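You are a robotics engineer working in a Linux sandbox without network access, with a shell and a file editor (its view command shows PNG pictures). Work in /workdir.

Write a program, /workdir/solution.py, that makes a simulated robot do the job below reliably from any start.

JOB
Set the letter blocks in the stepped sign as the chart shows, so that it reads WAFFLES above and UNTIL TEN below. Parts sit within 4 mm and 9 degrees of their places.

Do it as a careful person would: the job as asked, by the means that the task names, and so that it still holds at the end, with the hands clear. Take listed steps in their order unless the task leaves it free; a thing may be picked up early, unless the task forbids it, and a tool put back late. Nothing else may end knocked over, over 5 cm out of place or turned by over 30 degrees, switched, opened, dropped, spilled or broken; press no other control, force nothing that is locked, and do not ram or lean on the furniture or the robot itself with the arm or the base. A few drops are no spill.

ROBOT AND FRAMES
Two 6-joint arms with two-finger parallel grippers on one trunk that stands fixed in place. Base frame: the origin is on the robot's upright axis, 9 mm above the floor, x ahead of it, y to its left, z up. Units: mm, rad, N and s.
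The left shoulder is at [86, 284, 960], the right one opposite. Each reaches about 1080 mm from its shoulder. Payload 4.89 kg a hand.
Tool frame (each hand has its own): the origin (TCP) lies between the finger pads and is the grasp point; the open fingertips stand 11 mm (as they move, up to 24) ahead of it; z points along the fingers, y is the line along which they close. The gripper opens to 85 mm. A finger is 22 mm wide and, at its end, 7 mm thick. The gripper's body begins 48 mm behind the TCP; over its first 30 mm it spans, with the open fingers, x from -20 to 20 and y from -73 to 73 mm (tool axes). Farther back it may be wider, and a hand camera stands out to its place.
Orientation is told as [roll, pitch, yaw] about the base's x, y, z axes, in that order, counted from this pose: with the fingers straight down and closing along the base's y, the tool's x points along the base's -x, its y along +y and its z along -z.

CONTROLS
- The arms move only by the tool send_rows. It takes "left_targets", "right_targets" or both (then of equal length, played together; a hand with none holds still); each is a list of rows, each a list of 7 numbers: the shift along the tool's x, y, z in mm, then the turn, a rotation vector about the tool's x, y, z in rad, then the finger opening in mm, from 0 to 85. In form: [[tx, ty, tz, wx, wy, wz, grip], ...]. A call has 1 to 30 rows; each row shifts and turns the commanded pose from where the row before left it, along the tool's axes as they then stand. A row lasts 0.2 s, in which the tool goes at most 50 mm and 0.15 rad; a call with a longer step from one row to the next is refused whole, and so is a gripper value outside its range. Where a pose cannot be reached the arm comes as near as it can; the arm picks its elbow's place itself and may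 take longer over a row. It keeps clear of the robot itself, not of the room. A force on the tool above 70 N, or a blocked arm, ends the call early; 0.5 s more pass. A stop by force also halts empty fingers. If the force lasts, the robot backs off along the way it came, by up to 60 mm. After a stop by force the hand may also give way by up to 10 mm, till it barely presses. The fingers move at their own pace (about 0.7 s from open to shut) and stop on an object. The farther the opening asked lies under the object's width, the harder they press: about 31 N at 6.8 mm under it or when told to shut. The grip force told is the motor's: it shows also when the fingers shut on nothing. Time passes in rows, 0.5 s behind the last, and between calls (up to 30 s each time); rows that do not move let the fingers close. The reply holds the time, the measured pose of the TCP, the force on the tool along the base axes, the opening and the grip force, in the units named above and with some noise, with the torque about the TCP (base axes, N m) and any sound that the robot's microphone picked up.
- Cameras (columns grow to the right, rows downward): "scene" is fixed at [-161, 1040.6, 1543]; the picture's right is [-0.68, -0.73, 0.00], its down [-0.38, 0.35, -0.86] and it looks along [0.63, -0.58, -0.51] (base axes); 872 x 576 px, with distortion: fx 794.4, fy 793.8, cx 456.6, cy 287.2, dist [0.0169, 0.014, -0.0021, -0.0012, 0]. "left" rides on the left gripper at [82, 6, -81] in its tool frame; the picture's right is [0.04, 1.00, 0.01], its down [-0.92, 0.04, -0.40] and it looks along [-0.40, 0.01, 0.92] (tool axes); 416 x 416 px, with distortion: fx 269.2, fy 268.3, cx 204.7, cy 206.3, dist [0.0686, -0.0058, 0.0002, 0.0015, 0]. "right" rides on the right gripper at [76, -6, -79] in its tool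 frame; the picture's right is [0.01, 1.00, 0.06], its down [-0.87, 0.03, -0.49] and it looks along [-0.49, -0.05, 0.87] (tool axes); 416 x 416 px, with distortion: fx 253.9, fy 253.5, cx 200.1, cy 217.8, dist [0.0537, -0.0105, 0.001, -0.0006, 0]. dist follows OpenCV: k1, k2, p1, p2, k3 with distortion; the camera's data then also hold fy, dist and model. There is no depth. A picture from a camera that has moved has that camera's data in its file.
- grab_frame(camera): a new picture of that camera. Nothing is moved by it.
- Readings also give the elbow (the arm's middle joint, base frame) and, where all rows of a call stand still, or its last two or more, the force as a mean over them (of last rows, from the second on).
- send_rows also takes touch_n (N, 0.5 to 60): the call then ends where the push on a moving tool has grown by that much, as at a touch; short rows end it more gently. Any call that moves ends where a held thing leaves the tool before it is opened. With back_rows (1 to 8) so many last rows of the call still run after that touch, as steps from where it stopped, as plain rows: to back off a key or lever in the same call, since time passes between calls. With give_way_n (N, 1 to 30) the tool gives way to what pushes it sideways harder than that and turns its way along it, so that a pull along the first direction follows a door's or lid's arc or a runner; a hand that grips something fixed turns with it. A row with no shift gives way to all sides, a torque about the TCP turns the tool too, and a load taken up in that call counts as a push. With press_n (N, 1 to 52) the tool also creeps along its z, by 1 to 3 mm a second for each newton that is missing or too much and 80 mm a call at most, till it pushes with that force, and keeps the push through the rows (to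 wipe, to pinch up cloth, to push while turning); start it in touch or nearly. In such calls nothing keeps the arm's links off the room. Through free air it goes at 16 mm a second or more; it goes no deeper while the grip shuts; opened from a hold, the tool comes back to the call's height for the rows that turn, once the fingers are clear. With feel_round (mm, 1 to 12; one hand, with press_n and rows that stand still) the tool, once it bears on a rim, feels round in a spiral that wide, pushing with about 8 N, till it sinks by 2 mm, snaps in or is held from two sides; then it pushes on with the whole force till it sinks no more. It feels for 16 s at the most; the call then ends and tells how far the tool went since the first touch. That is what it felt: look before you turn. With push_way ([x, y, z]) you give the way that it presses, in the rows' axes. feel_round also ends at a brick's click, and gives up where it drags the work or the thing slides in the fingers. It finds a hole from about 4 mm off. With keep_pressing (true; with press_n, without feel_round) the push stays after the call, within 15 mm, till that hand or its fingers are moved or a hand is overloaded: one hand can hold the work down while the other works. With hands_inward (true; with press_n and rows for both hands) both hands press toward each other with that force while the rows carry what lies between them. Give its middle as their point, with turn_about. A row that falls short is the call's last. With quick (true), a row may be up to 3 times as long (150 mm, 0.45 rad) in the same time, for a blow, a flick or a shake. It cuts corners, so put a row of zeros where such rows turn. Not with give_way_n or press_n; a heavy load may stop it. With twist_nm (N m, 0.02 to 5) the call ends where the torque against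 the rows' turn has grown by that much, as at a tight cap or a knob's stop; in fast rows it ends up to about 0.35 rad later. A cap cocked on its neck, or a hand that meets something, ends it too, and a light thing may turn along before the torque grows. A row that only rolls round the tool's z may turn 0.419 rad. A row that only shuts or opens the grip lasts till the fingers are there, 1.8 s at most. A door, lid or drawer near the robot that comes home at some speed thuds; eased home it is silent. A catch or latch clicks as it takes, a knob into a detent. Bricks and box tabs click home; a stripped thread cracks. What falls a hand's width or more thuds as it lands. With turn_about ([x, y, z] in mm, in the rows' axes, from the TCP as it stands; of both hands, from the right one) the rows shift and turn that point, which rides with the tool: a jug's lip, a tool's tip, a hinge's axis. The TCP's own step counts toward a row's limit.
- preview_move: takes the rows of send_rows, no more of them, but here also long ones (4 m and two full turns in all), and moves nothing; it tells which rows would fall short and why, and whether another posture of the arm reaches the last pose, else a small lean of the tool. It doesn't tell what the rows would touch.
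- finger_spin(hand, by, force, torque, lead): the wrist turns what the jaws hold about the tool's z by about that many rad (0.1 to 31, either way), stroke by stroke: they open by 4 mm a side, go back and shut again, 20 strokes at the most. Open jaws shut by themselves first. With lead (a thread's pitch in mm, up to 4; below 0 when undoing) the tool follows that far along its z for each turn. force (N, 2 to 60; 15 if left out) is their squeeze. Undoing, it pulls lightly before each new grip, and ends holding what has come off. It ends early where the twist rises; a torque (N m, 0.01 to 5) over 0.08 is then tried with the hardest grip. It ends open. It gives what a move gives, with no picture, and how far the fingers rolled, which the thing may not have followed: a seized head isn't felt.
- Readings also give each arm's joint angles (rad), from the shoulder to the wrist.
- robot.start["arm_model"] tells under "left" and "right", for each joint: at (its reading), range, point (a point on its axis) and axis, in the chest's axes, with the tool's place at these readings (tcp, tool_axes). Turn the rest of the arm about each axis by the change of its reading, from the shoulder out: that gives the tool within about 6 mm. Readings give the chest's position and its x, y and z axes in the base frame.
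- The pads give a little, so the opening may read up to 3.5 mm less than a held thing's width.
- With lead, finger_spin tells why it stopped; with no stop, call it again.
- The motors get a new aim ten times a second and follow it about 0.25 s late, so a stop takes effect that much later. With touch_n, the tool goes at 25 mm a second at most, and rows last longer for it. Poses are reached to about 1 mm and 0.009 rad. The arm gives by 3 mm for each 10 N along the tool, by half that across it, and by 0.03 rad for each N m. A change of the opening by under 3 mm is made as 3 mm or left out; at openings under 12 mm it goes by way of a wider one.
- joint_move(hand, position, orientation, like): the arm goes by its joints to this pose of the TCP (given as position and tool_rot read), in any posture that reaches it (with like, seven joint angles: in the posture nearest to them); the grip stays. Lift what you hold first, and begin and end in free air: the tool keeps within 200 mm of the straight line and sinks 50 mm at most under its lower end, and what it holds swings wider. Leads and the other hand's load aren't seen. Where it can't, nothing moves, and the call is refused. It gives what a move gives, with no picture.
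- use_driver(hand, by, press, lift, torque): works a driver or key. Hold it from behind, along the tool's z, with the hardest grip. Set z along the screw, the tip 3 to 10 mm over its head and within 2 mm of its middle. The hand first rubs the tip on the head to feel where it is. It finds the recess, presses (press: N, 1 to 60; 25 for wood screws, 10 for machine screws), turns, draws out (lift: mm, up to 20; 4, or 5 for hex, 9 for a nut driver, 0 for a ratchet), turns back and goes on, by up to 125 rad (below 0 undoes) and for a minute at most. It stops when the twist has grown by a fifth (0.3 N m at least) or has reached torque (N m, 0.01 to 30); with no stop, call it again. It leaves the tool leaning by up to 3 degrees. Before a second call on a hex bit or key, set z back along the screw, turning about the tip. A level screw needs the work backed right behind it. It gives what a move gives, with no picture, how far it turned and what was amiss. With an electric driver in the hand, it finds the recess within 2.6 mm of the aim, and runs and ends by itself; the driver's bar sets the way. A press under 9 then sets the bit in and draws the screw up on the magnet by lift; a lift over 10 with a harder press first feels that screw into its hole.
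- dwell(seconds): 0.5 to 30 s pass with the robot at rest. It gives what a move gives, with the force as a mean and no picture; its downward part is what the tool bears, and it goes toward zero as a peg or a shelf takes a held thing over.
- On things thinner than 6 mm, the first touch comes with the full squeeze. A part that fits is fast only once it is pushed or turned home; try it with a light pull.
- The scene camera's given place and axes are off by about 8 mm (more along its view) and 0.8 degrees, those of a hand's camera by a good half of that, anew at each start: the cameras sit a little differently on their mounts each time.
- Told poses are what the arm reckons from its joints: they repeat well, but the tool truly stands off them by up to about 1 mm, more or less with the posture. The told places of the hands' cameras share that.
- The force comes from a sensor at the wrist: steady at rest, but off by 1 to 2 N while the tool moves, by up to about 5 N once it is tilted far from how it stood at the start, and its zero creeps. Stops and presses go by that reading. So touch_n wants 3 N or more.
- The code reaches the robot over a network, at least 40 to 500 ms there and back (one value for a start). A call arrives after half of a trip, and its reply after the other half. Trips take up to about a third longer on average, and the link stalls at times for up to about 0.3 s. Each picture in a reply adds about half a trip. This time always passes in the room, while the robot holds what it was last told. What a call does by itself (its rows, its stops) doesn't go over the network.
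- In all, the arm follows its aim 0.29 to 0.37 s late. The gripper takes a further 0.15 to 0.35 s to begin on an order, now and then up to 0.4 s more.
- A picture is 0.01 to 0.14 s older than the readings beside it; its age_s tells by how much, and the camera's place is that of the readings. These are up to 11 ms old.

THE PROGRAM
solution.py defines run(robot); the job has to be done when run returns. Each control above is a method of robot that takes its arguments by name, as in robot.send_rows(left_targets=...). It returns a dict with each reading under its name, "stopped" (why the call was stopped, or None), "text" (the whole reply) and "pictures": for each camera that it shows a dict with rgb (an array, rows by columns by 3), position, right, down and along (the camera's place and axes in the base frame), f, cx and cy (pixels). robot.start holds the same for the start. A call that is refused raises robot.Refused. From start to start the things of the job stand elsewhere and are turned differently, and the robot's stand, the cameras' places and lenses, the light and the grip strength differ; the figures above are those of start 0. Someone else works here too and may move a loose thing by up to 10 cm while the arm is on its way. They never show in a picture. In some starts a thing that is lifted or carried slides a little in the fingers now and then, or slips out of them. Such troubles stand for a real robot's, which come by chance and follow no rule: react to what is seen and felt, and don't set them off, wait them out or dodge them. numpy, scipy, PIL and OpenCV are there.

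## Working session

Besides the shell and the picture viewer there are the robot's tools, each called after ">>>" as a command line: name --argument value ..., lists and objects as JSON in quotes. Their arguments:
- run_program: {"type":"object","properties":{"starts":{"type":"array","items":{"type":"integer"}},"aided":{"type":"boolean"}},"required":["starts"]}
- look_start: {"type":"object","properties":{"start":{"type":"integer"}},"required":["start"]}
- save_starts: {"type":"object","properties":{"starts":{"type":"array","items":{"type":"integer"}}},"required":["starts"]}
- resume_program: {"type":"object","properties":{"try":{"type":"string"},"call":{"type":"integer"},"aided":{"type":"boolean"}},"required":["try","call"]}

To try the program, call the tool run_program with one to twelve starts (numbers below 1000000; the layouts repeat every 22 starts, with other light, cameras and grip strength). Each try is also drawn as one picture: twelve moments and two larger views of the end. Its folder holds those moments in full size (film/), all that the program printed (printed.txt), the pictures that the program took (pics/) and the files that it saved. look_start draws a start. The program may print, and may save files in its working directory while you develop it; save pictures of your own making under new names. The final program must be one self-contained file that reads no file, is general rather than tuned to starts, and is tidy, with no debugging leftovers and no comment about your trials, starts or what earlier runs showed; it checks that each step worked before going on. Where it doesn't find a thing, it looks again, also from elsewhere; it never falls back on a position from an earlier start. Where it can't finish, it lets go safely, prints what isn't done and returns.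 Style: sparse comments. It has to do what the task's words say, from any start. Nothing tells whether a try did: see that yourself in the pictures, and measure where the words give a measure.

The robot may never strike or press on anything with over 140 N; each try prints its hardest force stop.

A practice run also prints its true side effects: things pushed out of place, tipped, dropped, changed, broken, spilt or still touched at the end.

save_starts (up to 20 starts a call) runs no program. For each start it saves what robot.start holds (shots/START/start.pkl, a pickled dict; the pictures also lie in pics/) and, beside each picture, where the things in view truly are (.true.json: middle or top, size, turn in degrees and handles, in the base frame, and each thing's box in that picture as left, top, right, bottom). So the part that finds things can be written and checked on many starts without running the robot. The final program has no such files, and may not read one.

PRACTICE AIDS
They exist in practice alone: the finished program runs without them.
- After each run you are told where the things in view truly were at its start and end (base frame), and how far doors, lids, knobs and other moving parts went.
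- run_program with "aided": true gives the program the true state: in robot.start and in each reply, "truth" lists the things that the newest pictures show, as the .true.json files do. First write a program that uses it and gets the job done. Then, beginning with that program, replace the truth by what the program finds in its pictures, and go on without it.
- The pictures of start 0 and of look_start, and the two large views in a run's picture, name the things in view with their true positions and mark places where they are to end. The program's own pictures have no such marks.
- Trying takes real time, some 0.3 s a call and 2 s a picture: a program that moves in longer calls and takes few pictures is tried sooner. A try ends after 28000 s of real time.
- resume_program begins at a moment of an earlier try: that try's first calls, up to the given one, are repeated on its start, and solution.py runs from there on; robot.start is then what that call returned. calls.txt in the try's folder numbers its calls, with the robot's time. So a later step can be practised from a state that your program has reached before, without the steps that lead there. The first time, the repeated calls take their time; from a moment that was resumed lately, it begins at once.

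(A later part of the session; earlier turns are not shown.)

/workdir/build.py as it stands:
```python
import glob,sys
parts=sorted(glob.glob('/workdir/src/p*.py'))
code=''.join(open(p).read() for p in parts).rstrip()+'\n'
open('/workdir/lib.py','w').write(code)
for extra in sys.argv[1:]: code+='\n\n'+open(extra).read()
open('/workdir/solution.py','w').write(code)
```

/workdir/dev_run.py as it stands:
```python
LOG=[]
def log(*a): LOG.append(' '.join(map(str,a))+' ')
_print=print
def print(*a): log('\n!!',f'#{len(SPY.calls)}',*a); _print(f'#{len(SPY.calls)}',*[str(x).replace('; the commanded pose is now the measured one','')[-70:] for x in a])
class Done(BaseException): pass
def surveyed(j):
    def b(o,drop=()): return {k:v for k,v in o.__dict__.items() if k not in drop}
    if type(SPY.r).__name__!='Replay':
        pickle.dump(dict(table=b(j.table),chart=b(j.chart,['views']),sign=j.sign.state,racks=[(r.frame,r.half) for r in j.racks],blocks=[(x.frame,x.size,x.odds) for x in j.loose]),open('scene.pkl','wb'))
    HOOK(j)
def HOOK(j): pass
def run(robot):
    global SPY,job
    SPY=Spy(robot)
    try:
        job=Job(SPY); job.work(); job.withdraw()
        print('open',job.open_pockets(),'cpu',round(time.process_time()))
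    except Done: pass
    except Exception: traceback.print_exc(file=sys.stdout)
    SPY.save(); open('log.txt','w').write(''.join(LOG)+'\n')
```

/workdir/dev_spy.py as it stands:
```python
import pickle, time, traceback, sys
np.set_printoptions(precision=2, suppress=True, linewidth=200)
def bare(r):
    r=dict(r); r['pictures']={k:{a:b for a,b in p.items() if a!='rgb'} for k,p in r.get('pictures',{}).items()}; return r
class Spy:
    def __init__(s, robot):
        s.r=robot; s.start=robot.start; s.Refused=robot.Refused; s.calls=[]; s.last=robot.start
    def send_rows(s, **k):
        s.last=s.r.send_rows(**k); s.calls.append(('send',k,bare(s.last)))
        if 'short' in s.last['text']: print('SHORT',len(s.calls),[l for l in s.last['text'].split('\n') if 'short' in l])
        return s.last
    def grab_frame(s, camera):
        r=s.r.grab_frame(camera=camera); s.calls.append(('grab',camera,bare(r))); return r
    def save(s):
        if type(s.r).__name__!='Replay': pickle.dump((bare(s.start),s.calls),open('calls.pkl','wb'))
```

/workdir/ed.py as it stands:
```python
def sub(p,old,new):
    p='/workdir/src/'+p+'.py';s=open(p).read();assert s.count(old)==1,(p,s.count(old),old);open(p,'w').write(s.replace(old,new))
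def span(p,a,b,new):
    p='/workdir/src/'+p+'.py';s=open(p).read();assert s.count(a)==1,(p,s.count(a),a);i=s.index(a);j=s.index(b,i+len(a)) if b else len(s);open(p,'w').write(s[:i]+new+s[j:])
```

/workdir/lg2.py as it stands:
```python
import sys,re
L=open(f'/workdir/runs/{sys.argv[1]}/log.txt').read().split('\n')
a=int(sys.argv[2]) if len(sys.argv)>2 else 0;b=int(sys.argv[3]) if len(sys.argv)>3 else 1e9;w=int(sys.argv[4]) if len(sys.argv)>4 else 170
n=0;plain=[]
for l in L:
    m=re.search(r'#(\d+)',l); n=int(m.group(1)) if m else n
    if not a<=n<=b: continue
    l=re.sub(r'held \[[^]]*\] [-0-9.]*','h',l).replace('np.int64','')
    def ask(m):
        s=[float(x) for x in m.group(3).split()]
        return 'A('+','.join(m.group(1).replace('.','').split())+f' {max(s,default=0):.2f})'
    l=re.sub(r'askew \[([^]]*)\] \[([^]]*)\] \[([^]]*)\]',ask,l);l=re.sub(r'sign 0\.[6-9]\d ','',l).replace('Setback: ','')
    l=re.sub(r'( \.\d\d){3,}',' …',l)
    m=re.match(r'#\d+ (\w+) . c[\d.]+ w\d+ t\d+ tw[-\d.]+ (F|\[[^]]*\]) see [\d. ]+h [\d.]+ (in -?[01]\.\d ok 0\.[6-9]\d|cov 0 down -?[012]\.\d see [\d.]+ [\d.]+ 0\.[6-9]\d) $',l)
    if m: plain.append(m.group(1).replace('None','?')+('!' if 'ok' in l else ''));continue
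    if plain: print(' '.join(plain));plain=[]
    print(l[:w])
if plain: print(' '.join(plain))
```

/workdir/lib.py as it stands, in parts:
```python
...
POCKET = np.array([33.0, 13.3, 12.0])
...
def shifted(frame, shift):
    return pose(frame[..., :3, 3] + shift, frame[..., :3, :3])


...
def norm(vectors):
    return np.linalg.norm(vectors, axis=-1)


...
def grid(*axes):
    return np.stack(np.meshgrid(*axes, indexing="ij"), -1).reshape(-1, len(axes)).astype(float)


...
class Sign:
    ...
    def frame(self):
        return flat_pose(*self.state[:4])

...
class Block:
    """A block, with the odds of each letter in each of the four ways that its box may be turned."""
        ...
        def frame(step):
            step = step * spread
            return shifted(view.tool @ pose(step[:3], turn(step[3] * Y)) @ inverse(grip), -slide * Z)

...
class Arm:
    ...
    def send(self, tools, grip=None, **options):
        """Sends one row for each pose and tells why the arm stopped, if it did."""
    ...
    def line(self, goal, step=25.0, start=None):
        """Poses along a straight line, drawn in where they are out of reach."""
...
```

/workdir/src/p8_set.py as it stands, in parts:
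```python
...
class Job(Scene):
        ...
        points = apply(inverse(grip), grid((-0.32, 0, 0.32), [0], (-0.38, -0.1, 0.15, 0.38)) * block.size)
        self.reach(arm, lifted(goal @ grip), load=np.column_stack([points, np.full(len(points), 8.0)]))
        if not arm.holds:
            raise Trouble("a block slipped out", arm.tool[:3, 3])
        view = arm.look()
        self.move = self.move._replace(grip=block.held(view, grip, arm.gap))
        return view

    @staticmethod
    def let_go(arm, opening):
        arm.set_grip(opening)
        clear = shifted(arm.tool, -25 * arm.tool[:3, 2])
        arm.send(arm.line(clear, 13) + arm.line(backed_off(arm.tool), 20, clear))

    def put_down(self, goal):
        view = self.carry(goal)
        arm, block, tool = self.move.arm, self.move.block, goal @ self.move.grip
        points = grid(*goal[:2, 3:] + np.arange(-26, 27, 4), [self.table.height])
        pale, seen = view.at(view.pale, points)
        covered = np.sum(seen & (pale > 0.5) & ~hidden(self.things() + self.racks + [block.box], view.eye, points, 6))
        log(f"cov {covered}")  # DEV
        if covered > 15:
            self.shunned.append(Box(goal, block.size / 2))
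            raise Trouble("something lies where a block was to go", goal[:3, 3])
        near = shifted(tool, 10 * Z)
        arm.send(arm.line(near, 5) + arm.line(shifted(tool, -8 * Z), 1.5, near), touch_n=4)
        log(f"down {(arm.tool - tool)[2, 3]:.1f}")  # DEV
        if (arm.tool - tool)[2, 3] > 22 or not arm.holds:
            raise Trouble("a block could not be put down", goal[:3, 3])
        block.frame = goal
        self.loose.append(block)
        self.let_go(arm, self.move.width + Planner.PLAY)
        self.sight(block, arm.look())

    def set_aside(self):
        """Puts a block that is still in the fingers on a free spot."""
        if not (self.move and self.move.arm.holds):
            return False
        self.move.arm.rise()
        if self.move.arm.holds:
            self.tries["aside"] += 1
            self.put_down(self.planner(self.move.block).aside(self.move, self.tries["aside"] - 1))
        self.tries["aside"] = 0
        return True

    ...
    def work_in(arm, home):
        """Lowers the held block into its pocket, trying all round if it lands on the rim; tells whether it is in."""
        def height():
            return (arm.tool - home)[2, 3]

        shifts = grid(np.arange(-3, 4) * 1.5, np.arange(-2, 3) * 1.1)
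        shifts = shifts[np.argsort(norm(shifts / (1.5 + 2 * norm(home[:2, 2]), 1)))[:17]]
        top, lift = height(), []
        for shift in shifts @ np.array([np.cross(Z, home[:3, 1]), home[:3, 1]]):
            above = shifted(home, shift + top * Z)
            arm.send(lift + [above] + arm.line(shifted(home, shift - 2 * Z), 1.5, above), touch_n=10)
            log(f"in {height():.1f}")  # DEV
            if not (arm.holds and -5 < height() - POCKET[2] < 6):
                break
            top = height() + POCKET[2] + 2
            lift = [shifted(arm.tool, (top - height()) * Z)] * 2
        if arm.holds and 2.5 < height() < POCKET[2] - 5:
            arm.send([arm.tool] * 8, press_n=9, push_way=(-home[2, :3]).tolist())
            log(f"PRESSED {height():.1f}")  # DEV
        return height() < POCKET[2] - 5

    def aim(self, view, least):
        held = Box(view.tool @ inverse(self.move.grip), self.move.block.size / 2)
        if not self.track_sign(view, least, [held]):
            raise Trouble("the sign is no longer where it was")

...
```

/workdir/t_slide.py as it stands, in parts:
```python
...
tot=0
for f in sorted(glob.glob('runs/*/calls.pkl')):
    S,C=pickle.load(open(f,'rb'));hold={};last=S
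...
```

```bash
cd /workdir; cat runs/02[0-9]_*/log.txt runs/031*/log.txt | grep -o ' in -\?[0-9.]*' | awk '{h[int($2+100.5)-100]++} END{for(k in h) print k,h[k]}' | sort -n | tr '\n' ';'; echo; grep -h -E ' in [-0-9.]+ in |PRESSED' runs/02[0-9]_*/log.txt runs/031*/log.txt | sed -E 's/see.*held/h/; s/sign [0-9.]+ //g' | cut -c1-170
```

```text
-2 6;-1 47;0 416;1 62;2 32;3 11;4 5;5 1;9 1;10 7;11 18;12 2;13 1;14 2;15 3;21 3;22 12;23 1;
#194 A10 l c0.0 w11 t1 tw0.0 F h [-0.33  0.33  0.05] 0.002 0.58 in 11.1 in 11.0 in -0.0 ok 0.68 
#161 I3 r c1.4 w11 t23 tw0.0 F h [ 0.2  -0.4   0.06] -0.001 0.64 in 2.7 PRESSED 2.7 ok 0.92 
#187 T2 r c1.0 w11 t15 tw0.0 F h [-0.11 -0.08 -0.17] -0.001 0.75 in 13.7 in 13.8 in 2.5 PRESSED 2.5 ok 0.97 
#98 E7 r c2.1 w12 t38 tw0.0 F h [ 0.01  0.07 -0.04] -0.002 0.76 in 11.3 in -0.4 ok 0.97 
#172 L4 l c0.4 w12 t8 tw0.0 F h [-0.63  0.07 -0.17] 0.002 0.73 in 14.7 in 14.9 in 3.6 PRESSED 3.6 ok 0.96 
#282 I3 l c0.0 w12 t1 tw0.0 F h [-0.4   0.03  0.01] 0.001 0.69 in 5.1 PRESSED 5.0 ok 1.00 
#240 A10 l c0.0 w11 t1 tw0.0 F h [-0.02 -0.82  0.2 ] -0.001 0.84 in 4.1 PRESSED 4.1 ok 0.92 
#71 N8 l c0.0 w12 t1 tw0.0 F h [ 1.04 -1.   -0.13] 0.001 0.71 in 3.4 PRESSED 3.4 ok 0.88 
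#182 N8 l c0.9 w12 t15 tw0.0 F h [-0.55 -0.43 -0.09] 0.001 0.82 in 3.2 PRESSED 3.2 ok 0.74 
#279 U0 l c1.4 w12 t23 tw0.0 F h [-0.13 -0.21 -0.1 ] 0.001 0.75 in 11.0 in 11.1 in 11.1 in 11.0 in 11.0 in 11.0 in 11.1 in 11.1 in 11.1 in -0.6 ok 0.94 
#1016 W9 r c0.0 w12 t1 tw0.0 F h [-1.15  0.52 -0.11] 0.001 0.80 in 12.9 in 14.9 in 3.2 PRESSED 3.2 ok 0.89 .77 .83 .94 susp 11 1 askew [889. -15. 779.] [0.25 0.17 0.24 0.
#527 A10 l c0.0 w11 t1 tw0.0 F h [-0.5  -0.08  0.02] 0.002 0.69 in 3.3 PRESSED 3.3 ok 0.97 
#542 W9 l c0.0 w11 t1 tw0.0 F h [-1.12 -0.16 -0.1 ] 0.002 0.75 in 3.6 PRESSED 3.6 ok 0.98 
#941 E7 l c1.2 w12 t8 tw0.0 F h [-0.34 -0.74  0.06] 0.000 0.70 in 11.3 in 11.4 in -0.4 ok 0.76 
#324 W9 r c0.0 w12 t1 tw0.0 F h [-0.46 -0.28 -0.13] 0.001 0.74 in 4.3 PRESSED 4.3 ok 0.94 
#246 A10 l c0.0 w12 t1 tw0.0 F h [ 1.29  0.53 -0.17] 0.002 0.86 in 3.0 PRESSED 3.0 ok 1.00 
#227 F11 l c0.1 w11 t1 tw0.0 F h [ 0.07 -0.14 -0.02] 0.000 0.75 in 3.9 PRESSED 3.9 ok 0.98 
```

```bash
cd /workdir; cat > e14.py <<'E'
from ed import *
sub('p8_set','''        top, lift = height(), []
''','''        top, lift, inside = height(), [], POCKET[2] - 7
''')
sub('p8_set','''-5 < height() - POCKET[2] < 6):''','''inside < height() < POCKET[2] + 6):''')
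sub('p8_set','''2.5 < height() < POCKET[2] - 5:''','''2.5 < height() < inside:''')
sub('p8_set','''return height() < POCKET[2] - 5''','''return height() < inside''')
E
python3 e14.py; python3 build.py dev_spy.py dev_run.py; sed -n '/def work_in/,/def aim/p' src/p8_set.py
```

```text
    def work_in(arm, home):
        """Lowers the held block into its pocket, trying all round if it lands on the rim; tells whether it is in."""
        def height():
            return (arm.tool - home)[2, 3]

        shifts = grid(np.arange(-3, 4) * 1.5, np.arange(-2, 3) * 1.1)
        shifts = shifts[np.argsort(norm(shifts / (1.5 + 2 * norm(home[:2, 2]), 1)))[:17]]
        top, lift, inside = height(), [], POCKET[2] - 7
        for shift in shifts @ np.array([np.cross(Z, home[:3, 1]), home[:3, 1]]):
            above = shifted(home, shift + top * Z)
            arm.send(lift + [above] + arm.line(shifted(home, shift - 2 * Z), 1.5, above), touch_n=10)
            log(f"in {height():.1f}")  # DEV
            if not (arm.holds and inside < height() < POCKET[2] + 6):
                break
            top = height() + POCKET[2] + 2
            lift = [shifted(arm.tool, (top - height()) * Z)] * 2
        if arm.holds and 2.5 < height() < inside:
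            arm.send([arm.tool] * 8, press_n=9, push_way=(-home[2, :3]).tolist())
            log(f"PRESSED {height():.1f}")  # DEV
        return height() < inside

    def aim(self, view, least):
```

>>> run_program --starts '[2022,2004,170,2016]' --aided true

```text
start 2022: the program ran to its end; ended at 926 s after 388 calls; force stops 0; side effects: none; picture: runs/035_start2022/film.png
truly, at the start (base frame, mm): stepped sign middle [923.0, 188.0, 762.0], turned 118.0 degrees; letter n block middle [736.0, 337.0, 756.0], turned -78.0 degrees; letter f block middle [573.0, 563.0, 756.0], turned -44.0 degrees; letter s block middle [766.0, 191.0, 756.0], turned -69.0 degrees; letter f block middle [975.0, 399.0, 756.0], turned 171.0 degrees; letter l block middle [710.0, 195.0, 756.0], turned -65.0 degrees; letter w block middle [927.0, 516.0, 756.0], turned -53.0 degrees; letter t block middle [915.0, 431.0, 756.0], turned 121.0 degrees; letter t block middle [890.0, 649.0, 756.0], turned -163.0 degrees; letter a block middle [731.0, 80.0, 756.0], turned 45.0 degrees; letter n block middle [760.0, 6.0, 756.0], turned -159.0 degrees; letter l block middle [837.0, 24.0, 756.0], turned -30.0 degrees; letter e block middle [726.0, -77.0, 756.0], turned 105.0 degrees; letter i block middle [766.0, 252.0, 756.0], turned 84.0 degrees; letter u block middle [862.0, -254.0, 756.0], turned 179.0 degrees; letter e block middle [954.0, -20.0, 756.0], turned 109.0 degrees
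truly, at the end (base frame, mm): stepped sign middle [923.0, 188.0, 762.0], turned 118.0 degrees; letter n block middle [996.0, 107.0, 769.0], turned 118.0 degrees; letter f block middle [917.0, 145.0, 802.0], turned 118.0 degrees; letter s block middle [852.0, 268.0, 802.0], turned 118.0 degrees; letter f block middle [901.0, 176.0, 802.0], turned 118.0 degrees; letter l block middle [946.0, 199.0, 769.0], turned 118.0 degrees; letter w block middle [950.0, 82.0, 802.0], turned 118.0 degrees; letter t block middle [979.0, 138.0, 769.0], turned 118.0 degrees; letter t block middle [913.0, 262.0, 769.0], turned 118.0 degrees; letter a block middle [934.0, 114.0, 802.0], turned 118.0 degrees; letter n block middle [881.0, 324.0, 769.0], turned 118.0 degrees; letter l block middle [884.0, 206.0, 802.0], turned 118.0 degrees; letter e block middle [897.0, 293.0, 769.0], turned 118.0 degrees; letter i block middle [963.0, 168.0, 769.0], turned 118.0 degrees; letter u block middle [1012.0, 76.0, 769.0], turned 118.0 degrees; letter e block middle [868.0, 238.0, 802.0], turned 118.0 degrees
#277 Setback: the left hand stopped: the held thing left the tool
#307 Setback: the fingers missed a block
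#388 open [] cpu 131

start 2004: the program ran to its end; ended at 911 s after 363 calls; force stops 0; side effects: none; picture: runs/035_start2004/film.png
truly, at the start (base frame, mm): stepped sign middle [889.0, 14.0, 763.0], turned 87.0 degrees; letter n block middle [808.0, 183.0, 756.0], turned 132.0 degrees; letter f block middle [969.0, 304.0, 756.0], turned 4.0 degrees; letter s block middle [644.0, 418.0, 756.0], turned 136.0 degrees; letter f block middle [711.0, 150.0, 756.0], turned 163.0 degrees; letter l block middle [654.0, 321.0, 756.0], turned -102.0 degrees; letter w block middle [946.0, 354.0, 756.0], turned 21.0 degrees; letter t block middle [895.0, 457.0, 756.0], turned -11.0 degrees; letter t block middle [926.0, 218.0, 756.0], turned 22.0 degrees; letter a block middle [711.0, -138.0, 756.0], turned -164.0 degrees; letter n block middle [774.0, 17.0, 756.0], turned -19.0 degrees; letter l block middle [1016.0, -198.0, 756.0], turned 169.0 degrees; letter e block middle [672.0, -313.0, 756.0], turned 89.0 degrees; letter i block middle [1045.0, -151.0, 756.0], turned -62.0 degrees; letter u block middle [939.0, -346.0, 756.0], turned 114.0 degrees; letter e block middle [828.0, -435.0, 756.0], turned 63.0 degrees
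truly, at the end (base frame, mm): stepped sign middle [889.0, 14.0, 763.0], turned 87.0 degrees; letter n block middle [923.0, 160.0, 769.0], turned 87.0 degrees; letter f block middle [860.0, -21.0, 804.0], turned 87.0 degrees; letter s block middle [867.0, 126.0, 804.0], turned 87.0 degrees; letter f block middle [862.0, 15.0, 804.0], turned 87.0 degrees; letter l block middle [916.0, 13.0, 769.0], turned 87.0 degrees; letter w block middle [857.0, -95.0, 804.0], turned 87.0 degrees; letter t block middle [912.0, -61.0, 769.0], turned 87.0 degrees; letter t block middle [919.0, 87.0, 769.0], turned 87.0 degrees; letter a block middle [858.0, -57.0, 804.0], turned 87.0 degrees; letter n block middle [911.0, -98.0, 769.0], turned 87.0 degrees; letter l block middle [864.0, 52.0, 804.0], turned 88.0 degrees; letter e block middle [921.0, 124.0, 769.0], turned 87.0 degrees; letter i block middle [914.0, -24.0, 769.0], turned 88.0 degrees; letter u block middle [909.0, -134.0, 769.0], turned 87.0 degrees; letter e block middle [865.0, 89.0, 804.0], turned 87.0 degrees
truly, parts that move: lobby door handle turns from 0 (shut) to 45 (open) degrees: -0 at the start, -0 to -0 on the way, -0 at the end
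#363 open [] cpu 102

start 170: the program ran to its end; ended at 731 s after 297 calls; force stops 0; side effects: none; picture: runs/035_start170/film.png
truly, at the start (base frame, mm): stepped sign middle [895.0, 195.0, 770.0], turned -83.0 degrees; letter n block middle [696.0, 226.0, 764.0], turned 20.0 degrees; letter f block middle [791.0, 133.0, 764.0], turned 39.0 degrees; letter s block middle [787.0, 624.0, 764.0], turned -173.0 degrees; letter f block middle [678.0, 362.0, 764.0], turned 40.0 degrees; letter l block middle [797.0, 214.0, 764.0], turned 49.0 degrees; letter w block middle [647.0, 469.0, 764.0], turned 147.0 degrees; letter t block middle [966.0, 501.0, 764.0], turned -72.0 degrees; letter t block middle [1003.0, 189.0, 764.0], turned -90.0 degrees; letter a block middle [768.0, -255.0, 764.0], turned -179.0 degrees; letter n block middle [715.0, -107.0, 764.0], turned -34.0 degrees; letter l block middle [741.0, -185.0, 764.0], turned -109.0 degrees; letter e block middle [840.0, -282.0, 764.0], turned -28.0 degrees; letter i block middle [838.0, 5.0, 764.0], turned 11.0 degrees; letter u block middle [761.0, 6.0, 764.0], turned 59.0 degrees; letter e block middle [805.0, 89.0, 764.0], turned 3.0 degrees
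truly, at the end (base frame, mm): stepped sign middle [895.0, 195.0, 770.0], turned -83.0 degrees; letter n block middle [856.0, 298.0, 777.0], turned -83.0 degrees; letter f block middle [921.0, 198.0, 810.0], turned -83.0 degrees; letter s block middle [933.0, 92.0, 810.0], turned -83.0 degrees; letter f block middle [916.0, 233.0, 810.0], turned -83.0 degrees; letter l block middle [869.0, 191.0, 777.0], turned -83.0 degrees; letter w block middle [908.0, 303.0, 810.0], turned -83.0 degrees; letter t block middle [877.0, 121.0, 777.0], turned -83.0 degrees; letter t block middle [860.0, 262.0, 777.0], turned -83.0 degrees; letter a block middle [912.0, 268.0, 810.0], turned -83.0 degrees; letter n block middle [886.0, 50.0, 777.0], turned -83.0 degrees; letter l block middle [925.0, 162.0, 810.0], turned -83.0 degrees; letter e block middle [929.0, 127.0, 810.0], turned -83.0 degrees; letter i block middle [864.0, 226.0, 777.0], turned -83.0 degrees; letter u block middle [851.0, 332.0, 777.0], turned -83.0 degrees; letter e block middle [882.0, 85.0, 777.0], turned -83.0 degrees
#297 open [] cpu 76

start 2016: the program ran to its end; ended at 861 s after 349 calls; force stops 0; side effects: none; picture: runs/035_start2016/film.png
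truly, at the start (base frame, mm): stepped sign middle [911.0, 76.0, 768.0], turned -97.0 degrees; letter n block middle [904.0, 301.0, 761.0], turned 64.0 degrees; letter f block middle [932.0, 512.0, 761.0], turned 12.0 degrees; letter s block middle [642.0, 531.0, 761.0], turned 1.0 degrees; letter f block middle [916.0, 349.0, 761.0], turned 1.0 degrees; letter l block middle [741.0, 246.0, 761.0], turned 45.0 degrees; letter w block middle [682.0, 152.0, 761.0], turned 23.0 degrees; letter t block middle [756.0, 515.0, 746.0], turned 50.0 degrees; letter t block middle [759.0, 189.0, 761.0], turned 65.0 degrees; letter a block middle [647.0, -257.0, 761.0], turned 120.0 degrees; letter n block middle [639.0, -174.0, 761.0], turned -115.0 degrees; letter l block middle [770.0, 126.0, 761.0], turned 118.0 degrees; letter e block middle [799.0, -13.0, 761.0], turned 136.0 degrees; letter i block middle [644.0, 60.0, 761.0], turned -117.0 degrees; letter u block middle [1033.0, -166.0, 761.0], turned 15.0 degrees; letter e block middle [921.0, -140.0, 761.0], turned 174.0 degrees
truly, at the end (base frame, mm): stepped sign middle [911.0, 76.0, 768.0], turned -97.0 degrees; letter n block middle [897.0, 192.0, 775.0], turned -96.0 degrees; letter f block middle [943.0, 111.0, 811.0], turned -97.0 degrees; letter s block middle [925.0, -39.0, 811.0], turned -97.0 degrees; letter f block middle [939.0, 73.0, 811.0], turned -97.0 degrees; letter l block middle [934.0, 35.0, 811.0], turned -97.0 degrees; letter w block middle [953.0, 185.0, 811.0], turned -97.0 degrees; letter t block middle [893.0, 154.0, 775.0], turned -97.0 degrees; letter t block middle [875.0, 4.0, 775.0], turned -97.0 degrees; letter a block middle [948.0, 147.0, 811.0], turned -97.0 degrees; letter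 n block middle [866.0, -69.0, 775.0], turned -96.0 degrees; letter l block middle [884.0, 80.0, 775.0], turned -96.0 degrees; letter e block middle [870.0, -32.0, 775.0], turned -97.0 degrees; letter i block middle [888.0, 116.0, 775.0], turned -97.0 degrees; letter u block middle [902.0, 229.0, 775.0], turned -97.0 degrees; letter e block middle [929.0, -2.0, 811.0], turned -96.0 degrees
truly, parts that move: lobby door handle turns from 0 (shut) to 45 (open) degrees: -0 at the start, -0 to -0 on the way, -0 at the end
#349 open [] cpu 97
```

```bash
cd /workdir; for r in 2022 2004 170 2016; do echo == $r; python3 lg2.py 035_start$r 0 9999 210; done; sed -i "s#glob.glob('runs/\*/calls.pkl')#glob.glob('runs/'+__import__('sys').argv[1]+'*/calls.pkl')#" t_slide.py; python3 t_slide.py 035
```

```text
== 2022
cal 10 10 [922.97 188.56 734.22   2.06  92.41] … susp 0 0 31 views AEEFFHILLMNNPSTTUW 
#69 U0 r c6.6 w30 t23 tw0.0 [812. 116.] see 0.5 0.04 0.97 h 0.79 cov 0 down -0.2 see 1.0 0.01 1.00 
#82 U0 l c2.1 w11 t38 tw0.0 F see 0.6 0.00 1.00 h 0.83 in -0.2 ok 1.00 
#97 N1 l c1.6 w11 t30 tw0.0 F see 0.3 0.01 1.00 h 0.81 in -0.0 ok 1.00 
T2! I3! L4! T6! E7!
#177 N8 l c0.0 w11 t1 tw0.0 F see 0.4 0.00 0.99 h 0.74 in 2.7 PRESSED 2.6 ok 0.93 
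W9! A10!
#219 F11 l c0.4 w11 t1 tw0.0 F see 1.2 0.01 0.96 h 0.72 in 8.8 in -0.3 ok 0.94 
#233 F12 l c0.4 w11 t1 tw0.0 F see 0.7 0.01 0.95 h 0.64 in 3.6 PRESSED 3.6 ok 0.91 
L13!
#260 E14 l c4.4 w11 t30 tw0.0 [784.  96.] see 0.3 0.01 1.00 h 0.77 cov 0 down 0.5 see 0.8 0.01 1.00 
#271 E14 l c0.0 w11 t1 tw0.0 F see 0.5 0.01 0.95 
!! #277 the left hand stopped: the held thing left the tool .78 A(784,149,740 0.83) susp 0 0 
E14
#301 E14 l c5.4 w30 t53 tw0.0 [784.  96.] see 1.2 0.00 0.99 
!! #307 the fingers missed a block .88 A(870,83,740 0.89) susp 0 0 
E14
#339 S15 l c0.0 w11 t1 tw0.0 F see 0.0 0.01 0.96 SLID 3.0 h 0.72 in 2.9 PRESSED 2.9 ok 0.98 
E14 E14!
back UNTILTENWAFFLES 4 [] 0.87 [1.1  0.03] 
!! #388 open [] cpu 131 

== 2004
cal 10 10 [889.37  15.13 732.31   1.52  96.88] … susp 0 0 33 views AEEFFHILLMNNPSTTUW 
#78 L4 l c1.8 w12 t30 tw0.0 F see 0.9 0.00 1.00 h 0.78 in -0.1 ok 1.00 
I3 I3! T2 T2! T6!
#157 E7 l c1.4 w12 t15 tw0.0 F see 0.7 0.02 0.90 h 0.77 in 2.7 PRESSED 2.7 ok 0.82 
#171 N1 r c0.5 w12 t8 tw0.0 F see 0.7 0.02 0.95 SLID 4.5 h 0.80 in -2.8 ok 0.91 
N8!
#200 U0 r c0.7 w12 t1 tw0.0 F see 0.9 0.00 0.98 h 0.78 sign 1.00 in 0.3 ok 0.97 
#215 F12 l c0.3 w12 t1 tw0.0 F see 0.4 0.00 0.95 SLID 2.5 h 0.77 in -0.9 ok 0.93 
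F11! L13 L13!
#268 A10 r c0.0 w12 t1 tw0.0 F see 0.7 0.01 1.00 h 0.90 sign 1.00 in 0.1 ok 0.93 
#282 E14 r c4.1 w12 t30 tw0.0 [752. -20.] see 0.4 0.00 1.00 h 0.85 cov 0 down 0.5 see 0.1 0.00 1.00 
E14! W9 W9! S15!
back UNTILTENWAFFLES 6 [] 0.69 [1.48 0.03] 
!! #363 open [] cpu 102 

== 170
cal 10 10 [894.44 195.19 741.82   4.83  93.5 ] … susp 2 0 29 views AEEFFHILLMNNPSTTUW 
N8!
#81 E7 l c0.0 w11 t1 tw0.0 F see 0.9 0.00 0.99 h 0.84 sign 1.00 in -0.2 ok 0.97 
#94 T6 l c0.3 w11 t1 tw0.0 F see 0.6 0.01 0.96 h 0.88 sign 1.00 in -0.2 ok 0.95 
L4!
#120 I3 l c0.0 w11 t1 tw0.0 F see 0.8 0.00 0.99 h 0.80 in 1.4 ok 1.00 
T2 T2! N1! U0!
#183 S15 l c1.2 w11 t23 tw0.0 F see 0.2 0.00 1.00 h 0.75 in 13.7 in 4.1 PRESSED 4.1 ok 1.00 
E14! L13!
#224 F12 l c0.1 w11 t1 tw0.0 F see 0.3 0.01 1.00 SLID 2.0 h 0.87 in -0.4 ok 0.94 
F11!
#250 A10 r c4.4 w30 t15 tw0.0 [714. 162.] see 0.3 0.01 0.93 SLID 3.0 h 0.67 cov 0 down -0.6 see 0.3 0.01 0.80 
A10! W9!
back UNTILTENWAFFLES 2 [] 0.48 [2.23 0.15] 
!! #297 open [] cpu 76 

== 2016
cal 10 10 [910.55  76.5  737.68   4.6   99.16] … A(755,518,744 0.82) .79 susp 1 1 40 views ?AEEFFHILLMNNPSTUW 
#86 T6 l c0.7 w12 t8 tw0.0 F see 1.4 0.02 0.89 h 0.82 in 3.7 PRESSED 3.7 ok 0.93 
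#100 E7 r c0.2 w12 t1 tw0.0 F see 1.0 0.00 0.99 SLID 5.0 h 0.82 sign 1.00 in -1.5 ok 0.94 
L4! I3! N8! N1! U0 U0! ?? T2! E14! L13! S15
#263 S15 r c1.5 w12 t23 tw0.0 F see 0.3 0.01 0.95 h 0.74 in 2.2 ok 0.88 
F12!
#293 F11 l c2.5 w12 t30 tw0.0 F see 0.9 0.00 1.00 h 0.69 sign 1.00 in -0.1 ok 0.94 
A10 A10! W9!
back UNTILTENWAFFLES 1 [] 0.89 [2.32 0.06] 
!! #349 open [] cpu 97 

035_start170 [(187, 0, 0, 0, 0), (188, 1, 1, 1, 0), (189, 0, 1, 5, 4), (190, 0, 1, 5, 4), (191, -1, 0, 4, 4), (192, -1, 0, 4, 4), (193, 0, 1, 4, 4)] down [-0.4  0.   0.9]
035_start170 [(228, 0, 0, 0, 0), (229, 0, 0, 0, 0), (230, 0, 0, 2, 1), (231, 0, 0, 3, 1), (232, -1, 0, 3, 0), (233, -1, 0, 3, 0), (234, 0, 0, 3, 0)] down [-0.  0.  1.]
035_start170 [(255, 0, 0, 0, 0), (256, 0, 0, 1, 0), (257, -1, 0, 2, 2), (258, -1, 0, 2, 2), (259, -1, 0, 2, 1)] down [-0.3 -0.   1. ]
035_start2004 [(82, 0, 0, 0, 0), (83, 0, 0, 0, 0), (84, 1, 0, 1, 1), (85, 2, 0, 1, 0), (86, 1, 0, 1, 0), (87, 2, 0, 1, 0), (88, 2, 0, 1, 0)] down [-0.5  0.   0.9]
035_start2004 [(161, 0, 0, 0, 0), (162, 0, 0, 0, 0), (163, 0, -1, 2, 1), (164, 0, 0, 2, 1), (165, 1, -1, 3, 1), (166, 0, 0, 3, 1), (167, 0, -1, 2, 1)] down [-0.3  0.   1. ]
035_start2004 [(220, 0, 0, 0, 0), (221, 0, 1, 1, 0), (222, -1, 1, 2, 0), (223, -1, 1, 1, 0), (224, -1, 1, 2, 0), (225, -1, 1, 2, 0), (226, -1, 1, 2, 0)] down [-0. -0.  1.]
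035_start2004 [(233, 0, 0, 0, 0), (234, 1, 0, 0, 0), (235, 2, 2, 0, 0), (236, 2, 2, 0, 0), (237, 2, 1, 0, 0), (238, 2, 2, 0, 0), (239, 1, 2, 0, 0)] down [0. 0. 1.]
035_start2016 [(90, 0, 0, 0, 1), (91, 0, 0, -1, 1), (92, 0, -1, 4, 1), (93, 0, -1, 3, 1), (94, 0, 0, 4, 1), (95, 0, 0, 3, 1), (96, 0, 0, 4, 0)] down [ 0.1 -0.   1. ]
035_start2016 [(105, 0, 0, 0, 0), (106, 0, 0, -1, 0), (107, -2, 0, 3, 0), (108, -2, 0, 4, 0), (109, -2, -1, 4, 0), (110, -2, 0, 4, 0), (111, -2, 0, 4, 0)] down [-0. -0.  1.]
035_start2016 [(242, 0, 0, 0, 0), (243, 0, 0, 0, 0), (244, 1, 0, 0, 27), (245, -1, 0, 0, 0), (246, -1, 0, 0, 0), (247, -2, 0, 1, 0), (248, -2, 0, 1, 0)] down [-0.7 -0.   0.7]
035_start2016 [(269, 0, 0, 0, 0), (270, 0, 0, 0, 0), (271, 1, -1, 2, 2), (272, 1, -1, 2, 2), (273, 1, 0, 2, 2), (274, 1, 0, 2, 2), (275, 1, -1, 2, 2)] down [ 0.4 -0.   0.9]
035_start2022 [(182, 0, 0, 0, 0), (183, 0, 0, 0, 0), (184, 0, -1, 3, 0), (185, -1, 0, 3, 0), (186, -1, 0, 3, 0), (187, 0, 0, 2, 0), (188, 0, 0, 2, 0)] down [ 0. -0.  1.]
035_start2022 [(237, 0, 0, 0, 0), (238, 0, -1, 0, 0), (239, 0, -1, -1, 0), (240, 0, -1, -1, 0), (241, 0, 0, 4, 0), (242, 0, 0, 4, 0), (243, 0, 0, 3, 0)] down [-0.  0.  1.]
035_start2022 [(343, 0, 0, 0, 0), (344, 0, 0, 0, 0), (345, 1, 1, 3, 0), (346, 1, 1, 3, 0), (347, 1, 1, 6, 0), (348, 1, 1, 6, 0), (349, 1, 0, 6, 0)] down [-0. -0.  1.]
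77
```

```bash
cd /workdir; cp src_bak_033/*.py src/; cat > e15.py <<'E'
from ed import *
span('p8_set','''    @staticmethod
    def work_in''','''    def aim(''','''    @staticmethod
    def work_in(arm, home):
        """Lowers the held block into its pocket, trying all round if it lands on the rim; tells whether it is in.

        A block that has slid down in the fingers stops early, but the rim stops it earlier still.
        """
        shifts = grid(np.arange(-3, 4) * 1.5, np.arange(-2, 3) * 1.1)
        shifts = shifts[np.argsort(norm(shifts / (1.5 + 2 * norm(home[:2, 2]), 1)))[:17]]
        shifts = shifts @ np.array([np.cross(Z, home[:3, 1]), home[:3, 1]])
        top, lift, stops = (arm.tool - home)[2, 3], [], []
        for shift in shifts:
            if stops and np.ptp(stops) > POCKET[2] - 4:
                shift = shifts[np.argmin(stops)]
            above = shifted(home, shift + top * Z)
            arm.send(lift + [above] + arm.line(shifted(home, shift - 2 * Z), 1.5, above), touch_n=10)
            height = (arm.tool - home)[2, 3]
            log(f"in {height:.1f}")  # DEV
            if not arm.holds or height > POCKET[2] + 8:
                return False
            stops.append(height)
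            if height < max(POCKET[2] - 5, max(stops) - POCKET[2] + 4):
                if height > 2.5:
                    arm.send([arm.tool] * 8, press_n=9, push_way=(-home[2, :3]).tolist())
                return True
            top = height + POCKET[2] + 2
            lift = [shifted(arm.tool, (top - height) * Z)] * 2
        return False

''')
E
python3 e15.py; diff src_bak_033/p8_set.py src/p8_set.py | head -5; sed -n '/def work_in/,/def transfer/p' src/p8_set.py | tail -36; cat > dev_slide.py <<'E'
_held=Block.held;_n=[0]
def held(self,view,grip,gap):
    g=_held(self,view,grip,gap);_n[0]+=1
    s=[0,7.2,0,6,8,0,9.5,7.5][_n[0]%8]
    if s and gap<15 and not getattr(self,'faked',0):
        self.faked=1;log('FAKE',s);return shifted(g,-s*self.frame[2,:3])
    return g
Block.held=held
E
python3 build.py dev_spy.py dev_run.py dev_slide.py
```

```text
111,113c111
<         """Lowers the held block into its pocket, trying all round if it lands on the rim; tells whether it is in."""
<         def height():
<             return (arm.tool - home)[2, 3]
---
                if height > 2.5:
                    arm.send([arm.tool] * 8, press_n=9, push_way=(-home[2, :3]).tolist())
                return True
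            top = height + POCKET[2] + 2
            lift = [shifted(arm.tool, (top - height) * Z)] * 2
        return False

    def aim(self, view, least):
        held = Box(view.tool @ inverse(self.move.grip), self.move.block.size / 2)
        if not self.track_sign(view, least, [held]):
            raise Trouble("the sign is no longer where it was")

    def insert(self, index):
        arm, block = self.move.arm, self.move.block
        for _ in range(2):
            self.aim(self.carry(self.sign.seat(index)), 0.55 if self.tries[index] < 3 else 0.3)
            above = shifted(self.sign.seat(index) @ self.move.grip, (POCKET[2] + 7) * Z)
            arm.follow(arm.line(above, 5, shifted(above, (arm.tool - above)[2, 3] * Z)), touch_n=6)
            self.aim(arm.look(), 0.3)
            if self.work_in(arm, self.sign.seat(index) @ self.move.grip):
                break
            arm.rise()
        else:
            raise Trouble("a block would not go into its pocket", arm.tool[:3, 3])
        self.used_pockets.add(index)
        self.let_go(arm, self.move.width + Planner.PLAY)
        block.frame = self.sign.seat(index)
        support = self.evidence([arm.look()]).outlined(block, self.blocks)
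        log(f"ok {support:.2f}")  # DEV
        block.frame = self.sign.seat(index)
        if support < 0.4:
            self.loose.append(Block(block.frame, block.size))
            raise Trouble("a block did not stay in its pocket", block.centre)
        self.seated[index] = block

    def transfer(self, move, index=None):
```

```bash
cd /workdir; cat > e16.py <<'E'
from ed import *
sub('p8_set','''            if not arm.holds or height > POCKET[2] + 8:
                return False
            stops.append(height)
            if height < max(POCKET[2] - 5, max(stops) - POCKET[2] + 4):
                if height > 2.5:
                    arm.send([arm.tool] * 8, press_n=9, push_way=(-home[2, :3]).tolist())
                return True
''','''            stops.append(height)
            inside = height < max(POCKET[2] - 5, max(stops) - drop)
            if inside and arm.holds and height > 2.5:
                arm.send([arm.tool] * 8, press_n=9, push_way=(-home[2, :3]).tolist())
            if inside or not arm.holds or height > POCKET[2] + drop:
                return inside
''')
sub('p8_set','''        top, lift, stops = (arm.tool - home)[2, 3], [], []
''','''        top, lift, stops, drop = (arm.tool - home)[2, 3], [], [], POCKET[2] * 2 / 3
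''')
sub('p8_set','''np.ptp(stops) > POCKET[2] - 4:''','''np.ptp(stops) > drop:''')
E
python3 e16.py; python3 build.py dev_spy.py dev_run.py dev_slide.py; sed -n '/def work_in/,/def aim/p' src/p8_set.py
```

```text
    def work_in(arm, home):
        """Lowers the held block into its pocket, trying all round if it lands on the rim; tells whether it is in.

        A block that has slid down in the fingers stops early, but the rim stops it earlier still.
        """
        shifts = grid(np.arange(-3, 4) * 1.5, np.arange(-2, 3) * 1.1)
        shifts = shifts[np.argsort(norm(shifts / (1.5 + 2 * norm(home[:2, 2]), 1)))[:17]]
        shifts = shifts @ np.array([np.cross(Z, home[:3, 1]), home[:3, 1]])
        top, lift, stops, drop = (arm.tool - home)[2, 3], [], [], POCKET[2] * 2 / 3
        for shift in shifts:
            if stops and np.ptp(stops) > drop:
                shift = shifts[np.argmin(stops)]
            above = shifted(home, shift + top * Z)
            arm.send(lift + [above] + arm.line(shifted(home, shift - 2 * Z), 1.5, above), touch_n=10)
            height = (arm.tool - home)[2, 3]
            log(f"in {height:.1f}")  # DEV
            stops.append(height)
            inside = height < max(POCKET[2] - 5, max(stops) - drop)
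            if inside and arm.holds and height > 2.5:
                arm.send([arm.tool] * 8, press_n=9, push_way=(-home[2, :3]).tolist())
            if inside or not arm.holds or height > POCKET[2] + drop:
                return inside
            top = height + POCKET[2] + 2
            lift = [shifted(arm.tool, (top - height) * Z)] * 2
        return False

    def aim(self, view, least):
```

>>> run_program --starts '[2022,2020]' --aided true

```text
start 2022: the program ran to its end; ended at 935 s after 380 calls; force stops 0; side effects: none; picture: runs/036_start2022/film.png
truly, at the start (base frame, mm): stepped sign middle [923.0, 188.0, 762.0], turned 118.0 degrees; letter n block middle [736.0, 337.0, 756.0], turned -78.0 degrees; letter f block middle [573.0, 563.0, 756.0], turned -44.0 degrees; letter s block middle [766.0, 191.0, 756.0], turned -69.0 degrees; letter f block middle [975.0, 399.0, 756.0], turned 171.0 degrees; letter l block middle [710.0, 195.0, 756.0], turned -65.0 degrees; letter w block middle [927.0, 516.0, 756.0], turned -53.0 degrees; letter t block middle [915.0, 431.0, 756.0], turned 121.0 degrees; letter t block middle [890.0, 649.0, 756.0], turned -163.0 degrees; letter a block middle [731.0, 80.0, 756.0], turned 45.0 degrees; letter n block middle [760.0, 6.0, 756.0], turned -159.0 degrees; letter l block middle [837.0, 24.0, 756.0], turned -30.0 degrees; letter e block middle [726.0, -77.0, 756.0], turned 105.0 degrees; letter i block middle [766.0, 252.0, 756.0], turned 84.0 degrees; letter u block middle [862.0, -254.0, 756.0], turned 179.0 degrees; letter e block middle [954.0, -20.0, 756.0], turned 109.0 degrees
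truly, at the end (base frame, mm): stepped sign middle [923.0, 189.0, 762.0], turned 118.0 degrees; letter n block middle [879.0, 324.0, 769.0], turned 119.0 degrees; letter f block middle [917.0, 146.0, 802.0], turned 118.0 degrees; letter s block middle [850.0, 269.0, 802.0], turned 118.0 degrees; letter f block middle [900.0, 177.0, 802.0], turned 118.0 degrees; letter l block middle [945.0, 201.0, 769.0], turned 119.0 degrees; letter w block middle [950.0, 84.0, 802.0], turned 118.0 degrees; letter t block middle [912.0, 262.0, 769.0], turned 118.0 degrees; letter t block middle [978.0, 140.0, 769.0], turned 118.0 degrees; letter a block middle [933.0, 115.0, 802.0], turned 119.0 degrees; letter n block middle [995.0, 108.0, 769.0], turned 118.0 degrees; letter l block middle [883.0, 207.0, 802.0], turned 118.0 degrees; letter e block middle [896.0, 293.0, 769.0], turned 118.0 degrees; letter i block middle [962.0, 171.0, 769.0], turned 118.0 degrees; letter u block middle [1011.0, 78.0, 769.0], turned 118.0 degrees; letter e block middle [867.0, 238.0, 802.0], turned 119.0 degrees
#170 Setback: a block would not go into its pocket
#380 open [] cpu 69

start 2020: the program ran to its end; ended at 1037 s after 412 calls; force stops 0; side effects: none; picture: runs/036_start2020/film.png
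truly, at the start (base frame, mm): stepped sign middle [757.0, 318.0, 772.0], turned 16.0 degrees; letter n block middle [576.0, 408.0, 766.0], turned 143.0 degrees; letter f block middle [674.0, 691.0, 766.0], turned 138.0 degrees; letter s block middle [865.0, 544.0, 766.0], turned 81.0 degrees; letter f block middle [917.0, 490.0, 766.0], turned 147.0 degrees; letter l block middle [727.0, 667.0, 766.0], turned 139.0 degrees; letter w block middle [537.0, 536.0, 766.0], turned 45.0 degrees; letter t block middle [871.0, 466.0, 766.0], turned 65.0 degrees; letter t block middle [569.0, 462.0, 766.0], turned -85.0 degrees; letter a block middle [720.0, -176.0, 766.0], turned 98.0 degrees; letter n block middle [817.0, 135.0, 766.0], turned 16.0 degrees; letter l block middle [816.0, 246.0, 766.0], turned -93.0 degrees; letter e block middle [700.0, 196.0, 766.0], turned -46.0 degrees; letter i block middle [862.0, 184.0, 766.0], turned -160.0 degrees; letter u block middle [875.0, 270.0, 766.0], turned 153.0 degrees; letter e block middle [997.0, 50.0, 766.0], turned -113.0 degrees
truly, at the end (base frame, mm): stepped sign middle [757.0, 318.0, 772.0], turned 16.0 degrees; letter n block middle [657.0, 261.0, 779.0], turned 16.0 degrees; letter f block middle [749.0, 344.0, 815.0], turned 17.0 degrees; letter s block middle [856.0, 375.0, 815.0], turned 16.0 degrees; letter f block middle [713.0, 335.0, 815.0], turned 16.0 degrees; letter l block middle [785.0, 355.0, 815.0], turned 16.0 degrees; letter w block middle [642.0, 313.0, 815.0], turned 16.0 degrees; letter t block middle [835.0, 313.0, 779.0], turned 17.0 degrees; letter t block middle [693.0, 272.0, 779.0], turned 17.0 degrees; letter a block middle [677.0, 324.0, 815.0], turned 16.0 degrees; letter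 n block middle [907.0, 333.0, 779.0], turned 16.0 degrees; letter l block middle [765.0, 293.0, 779.0], turned 16.0 degrees; letter e block middle [872.0, 323.0, 779.0], turned 16.0 degrees; letter i block middle [728.0, 281.0, 779.0], turned 17.0 degrees; letter u block middle [621.0, 251.0, 779.0], turned 16.0 degrees; letter e block middle [821.0, 366.0, 815.0], turned 16.0 degrees
#297 Setback: a block would not go into its pocket
#412 open [] cpu 156
```

```bash
cd /workdir; for r in 2022 2020; do echo == $r; python3 lg2.py 036_start$r 0 9999 260 | sed -E 's/ c[0-9.]+ w.*FAKE/ FAKE/'; done
```

```text
== 2022
cal 10 10 [922.94 188.49 734.11   2.06  92.47] … susp 0 0 32 views AEEFFHILLMNNPSTTUW 
#70 U0 r c6.6 w30 t23 tw0.0 [812. 115.] see 0.5 0.03 0.98 h 0.77 cov 0 down 0.3 see 2.0 0.00 1.00 
U0!
#98 N1 l FAKE 6 in 7.5 in 7.6 in 16.7 in 7.4 ok 1.00 
#117 T2 l FAKE 8 sign 1.00 in 8.2 in 8.2 in 8.0 in 8.1 in 7.9 in 19.0 in 8.1 ok 0.83 
I3!
#150 L4 l FAKE 9.5 in 9.7 in 9.7 in 20.6 h 0.54 in 9.5 in 20.5 
!! #170 a block would not go into its pocket h 0.46 cov 0 down 9.6 see 0.8 0.00 1.00 susp 0 0 
L4! T6!
#210 E7 l FAKE 6 in 5.5 ok 0.93 
#224 N8 l FAKE 8 in 8.2 in 19.1 in 8.3 ok 0.93 
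#240 W9 l c1.3 w11 t15 tw0.0 F see 0.9 0.04 1.00 h 0.72 in -0.4 ok 1.00 
#253 A10 l FAKE 9.5 in 10.0 in 19.3 in 9.8 ok 0.95 
#270 F11 l FAKE 7.5 in 7.4 in 7.5 in 7.4 in 7.4 in 7.5 in 7.4 in 18.4 in 7.5 ok 0.91 
F12!
#305 L13 l FAKE 7.2 in 7.8 in 7.7 in 17.2 in 7.4 ok 1.00 
#322 E14 l c4.4 w11 t30 tw0.0 [784.  95.] see 0.4 0.01 1.00 h 0.81 cov 0 down -0.0 see 0.4 0.00 1.00 
#333 E14 l FAKE 6 in 6.3 ok 0.93 
#347 S15 l FAKE 8 sign 1.00 in 8.1 in 8.2 in 8.0 in 8.1 in 8.0 in 19.4 in 8.2 ok 0.98 
back UNTILTENWAFFLES 5 [] 0.84 [0.87 0.05] 
!! #380 open [] cpu 69 

== 2020
cal 10 10 [757.27 318.34 741.89   0.29  98.11] … susp 35 0 33 views AEEFFHILLMNNPSTTUW 
#76 N8 l FAKE 7.2 in 7.0 ok 0.96 
E7!
#103 T6 l FAKE 6 sign 1.00 in 5.9 ok 1.00 
#117 L4 l FAKE 8 in 8.1 in 8.2 in 8.1 in 7.9 in 8.0 in 8.2 in 17.5 in 8.1 ok 0.93 
#138 I3 l c0.1 w12 t1 tw0.0 F see 0.2 0.02 0.94 h 0.62 sign 1.00 in 0.1 ok 0.93 
#151 T2 l FAKE 9.5 in 9.5 in 9.3 in 9.5 in 9.5 in 9.5 in 20.0 in 19.3 in 21.2 h 0.52 in 9.1 in 9.2 in 9.2 in 9.0 in 9.1 in 19.0 in 8.9 ok 0.97 
N1!
#197 U0 l FAKE 7.2 in 7.1 in 7.1 in 7.1 in 6.9 ok 1.00 
#214 S15 l c0.0 w12 t1 tw0.0 F see 0.9 0.01 0.97 h 0.69 in -0.2 ok 1.00 
E14
#238 E14 l FAKE 8 in 7.7 in 7.5 in 7.7 in 7.6 in 7.7 in 19.5 in 7.8 ok 0.93 
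#258 L13 l c0.0 w12 t1 tw0.0 F see 0.4 0.00 0.88 h 0.62 in -0.2 ok 1.00 
#271 F12 l FAKE 9.5 in 9.0 in 9.0 in 8.8 in 8.9 in 8.7 in 19.0 in 18.7 in 18.1 in 20.6 h 0.48 in 8.9 in 20.8 
!! #297 a block would not go into its pocket h 0.49 cov 0 down 9.3 see 2.2 0.01 0.98 susp 5 0 A(630,325,825 0.51) A(613,305,826 0.54) A(651,329,820 0.63) A(609,322,837 0.00) 
#348 F12 l c0.0 w12 t1 tw0.0 F see 0.3 0.00 0.93 h 0.56 in -0.3 ok 1.00 
#361 F11 l c0.0 w12 t1 tw0.0 F see 0.5 0.01 0.98 h 0.60 in -0.1 ok 1.00 
#374 A10 l FAKE 6 in 5.7 ok 1.00 
#388 W9 l FAKE 8 in 8.1 in 19.8 in 8.1 ok 1.00 
back UNTILTENWAFFLES 3 [] 0.72 [1.36 0.02] 
!! #412 open [] cpu 156 
```

```bash
cd /workdir; cat > e17.py <<'E'
from ed import *
sub('p8_set','''            if stops and np.ptp(stops) > drop:
                shift = shifts[np.argmin(stops)]
''','''            shift = next((tried for tried, stop in zip(shifts, stops) if stop < max(stops) - drop), shift)
''')
E
python3 e17.py; python3 build.py dev_spy.py dev_run.py; python3 final.py; md5sum solution.py; diff solution_033.py solution.py
```

```text
unused ['_', 'run']
2153 lines; longest 120 []
0fd491f55186b0ad54121d88482555d0  solution.py
1907,1909c1907
<         """Lowers the held block into its pocket, trying all round if it lands on the rim; tells whether it is in."""
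<         def height():
<             return (arm.tool - home)[2, 3]
---
>         """Lowers the held block into its pocket, trying all round if it lands on the rim; tells whether it is in.
1910a1909,1910
>         A block that has slid down in the fingers stops early, but the rim stops it earlier still.
>         """
1913,1914c1913,1916
<         top, lift = height(), []
<         for shift in shifts @ np.array([np.cross(Z, home[:3, 1]), home[:3, 1]]):
---
>         shifts = shifts @ np.array([np.cross(Z, home[:3, 1]), home[:3, 1]])
>         top, lift, stops, drop = (arm.tool - home)[2, 3], [], [], POCKET[2] * 2 / 3
>         for shift in shifts:
>             shift = next((tried for tried, stop in zip(shifts, stops) if stop < max(stops) - drop), shift)
1917,1923c1919,1928
<             if not (arm.holds and -5 < height() - POCKET[2] < 6):
<                 break
<             top = max(height(), POCKET[2]) + 3
<             lift = [shifted(arm.tool, (top - height()) * Z)] * 2
<         if arm.holds and 2.5 < height() < POCKET[2] - 5:
<             arm.send([arm.tool] * 8, press_n=9, push_way=(-home[2, :3]).tolist())
<         return height() < POCKET[2] - 5
---
>             height = (arm.tool - home)[2, 3]
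>             stops.append(height)
>             inside = height < max(POCKET[2] - 5, max(stops) - drop)
>             if inside and arm.holds and height > 2.5:
>                 arm.send([arm.tool] * 8, press_n=9, push_way=(-home[2, :3]).tolist())
>             if inside or not arm.holds or height > POCKET[2] + drop:
>                 return inside
>             top = height + POCKET[2] + 2
>             lift = [shifted(arm.tool, (top - height) * Z)] * 2
>         return False
```

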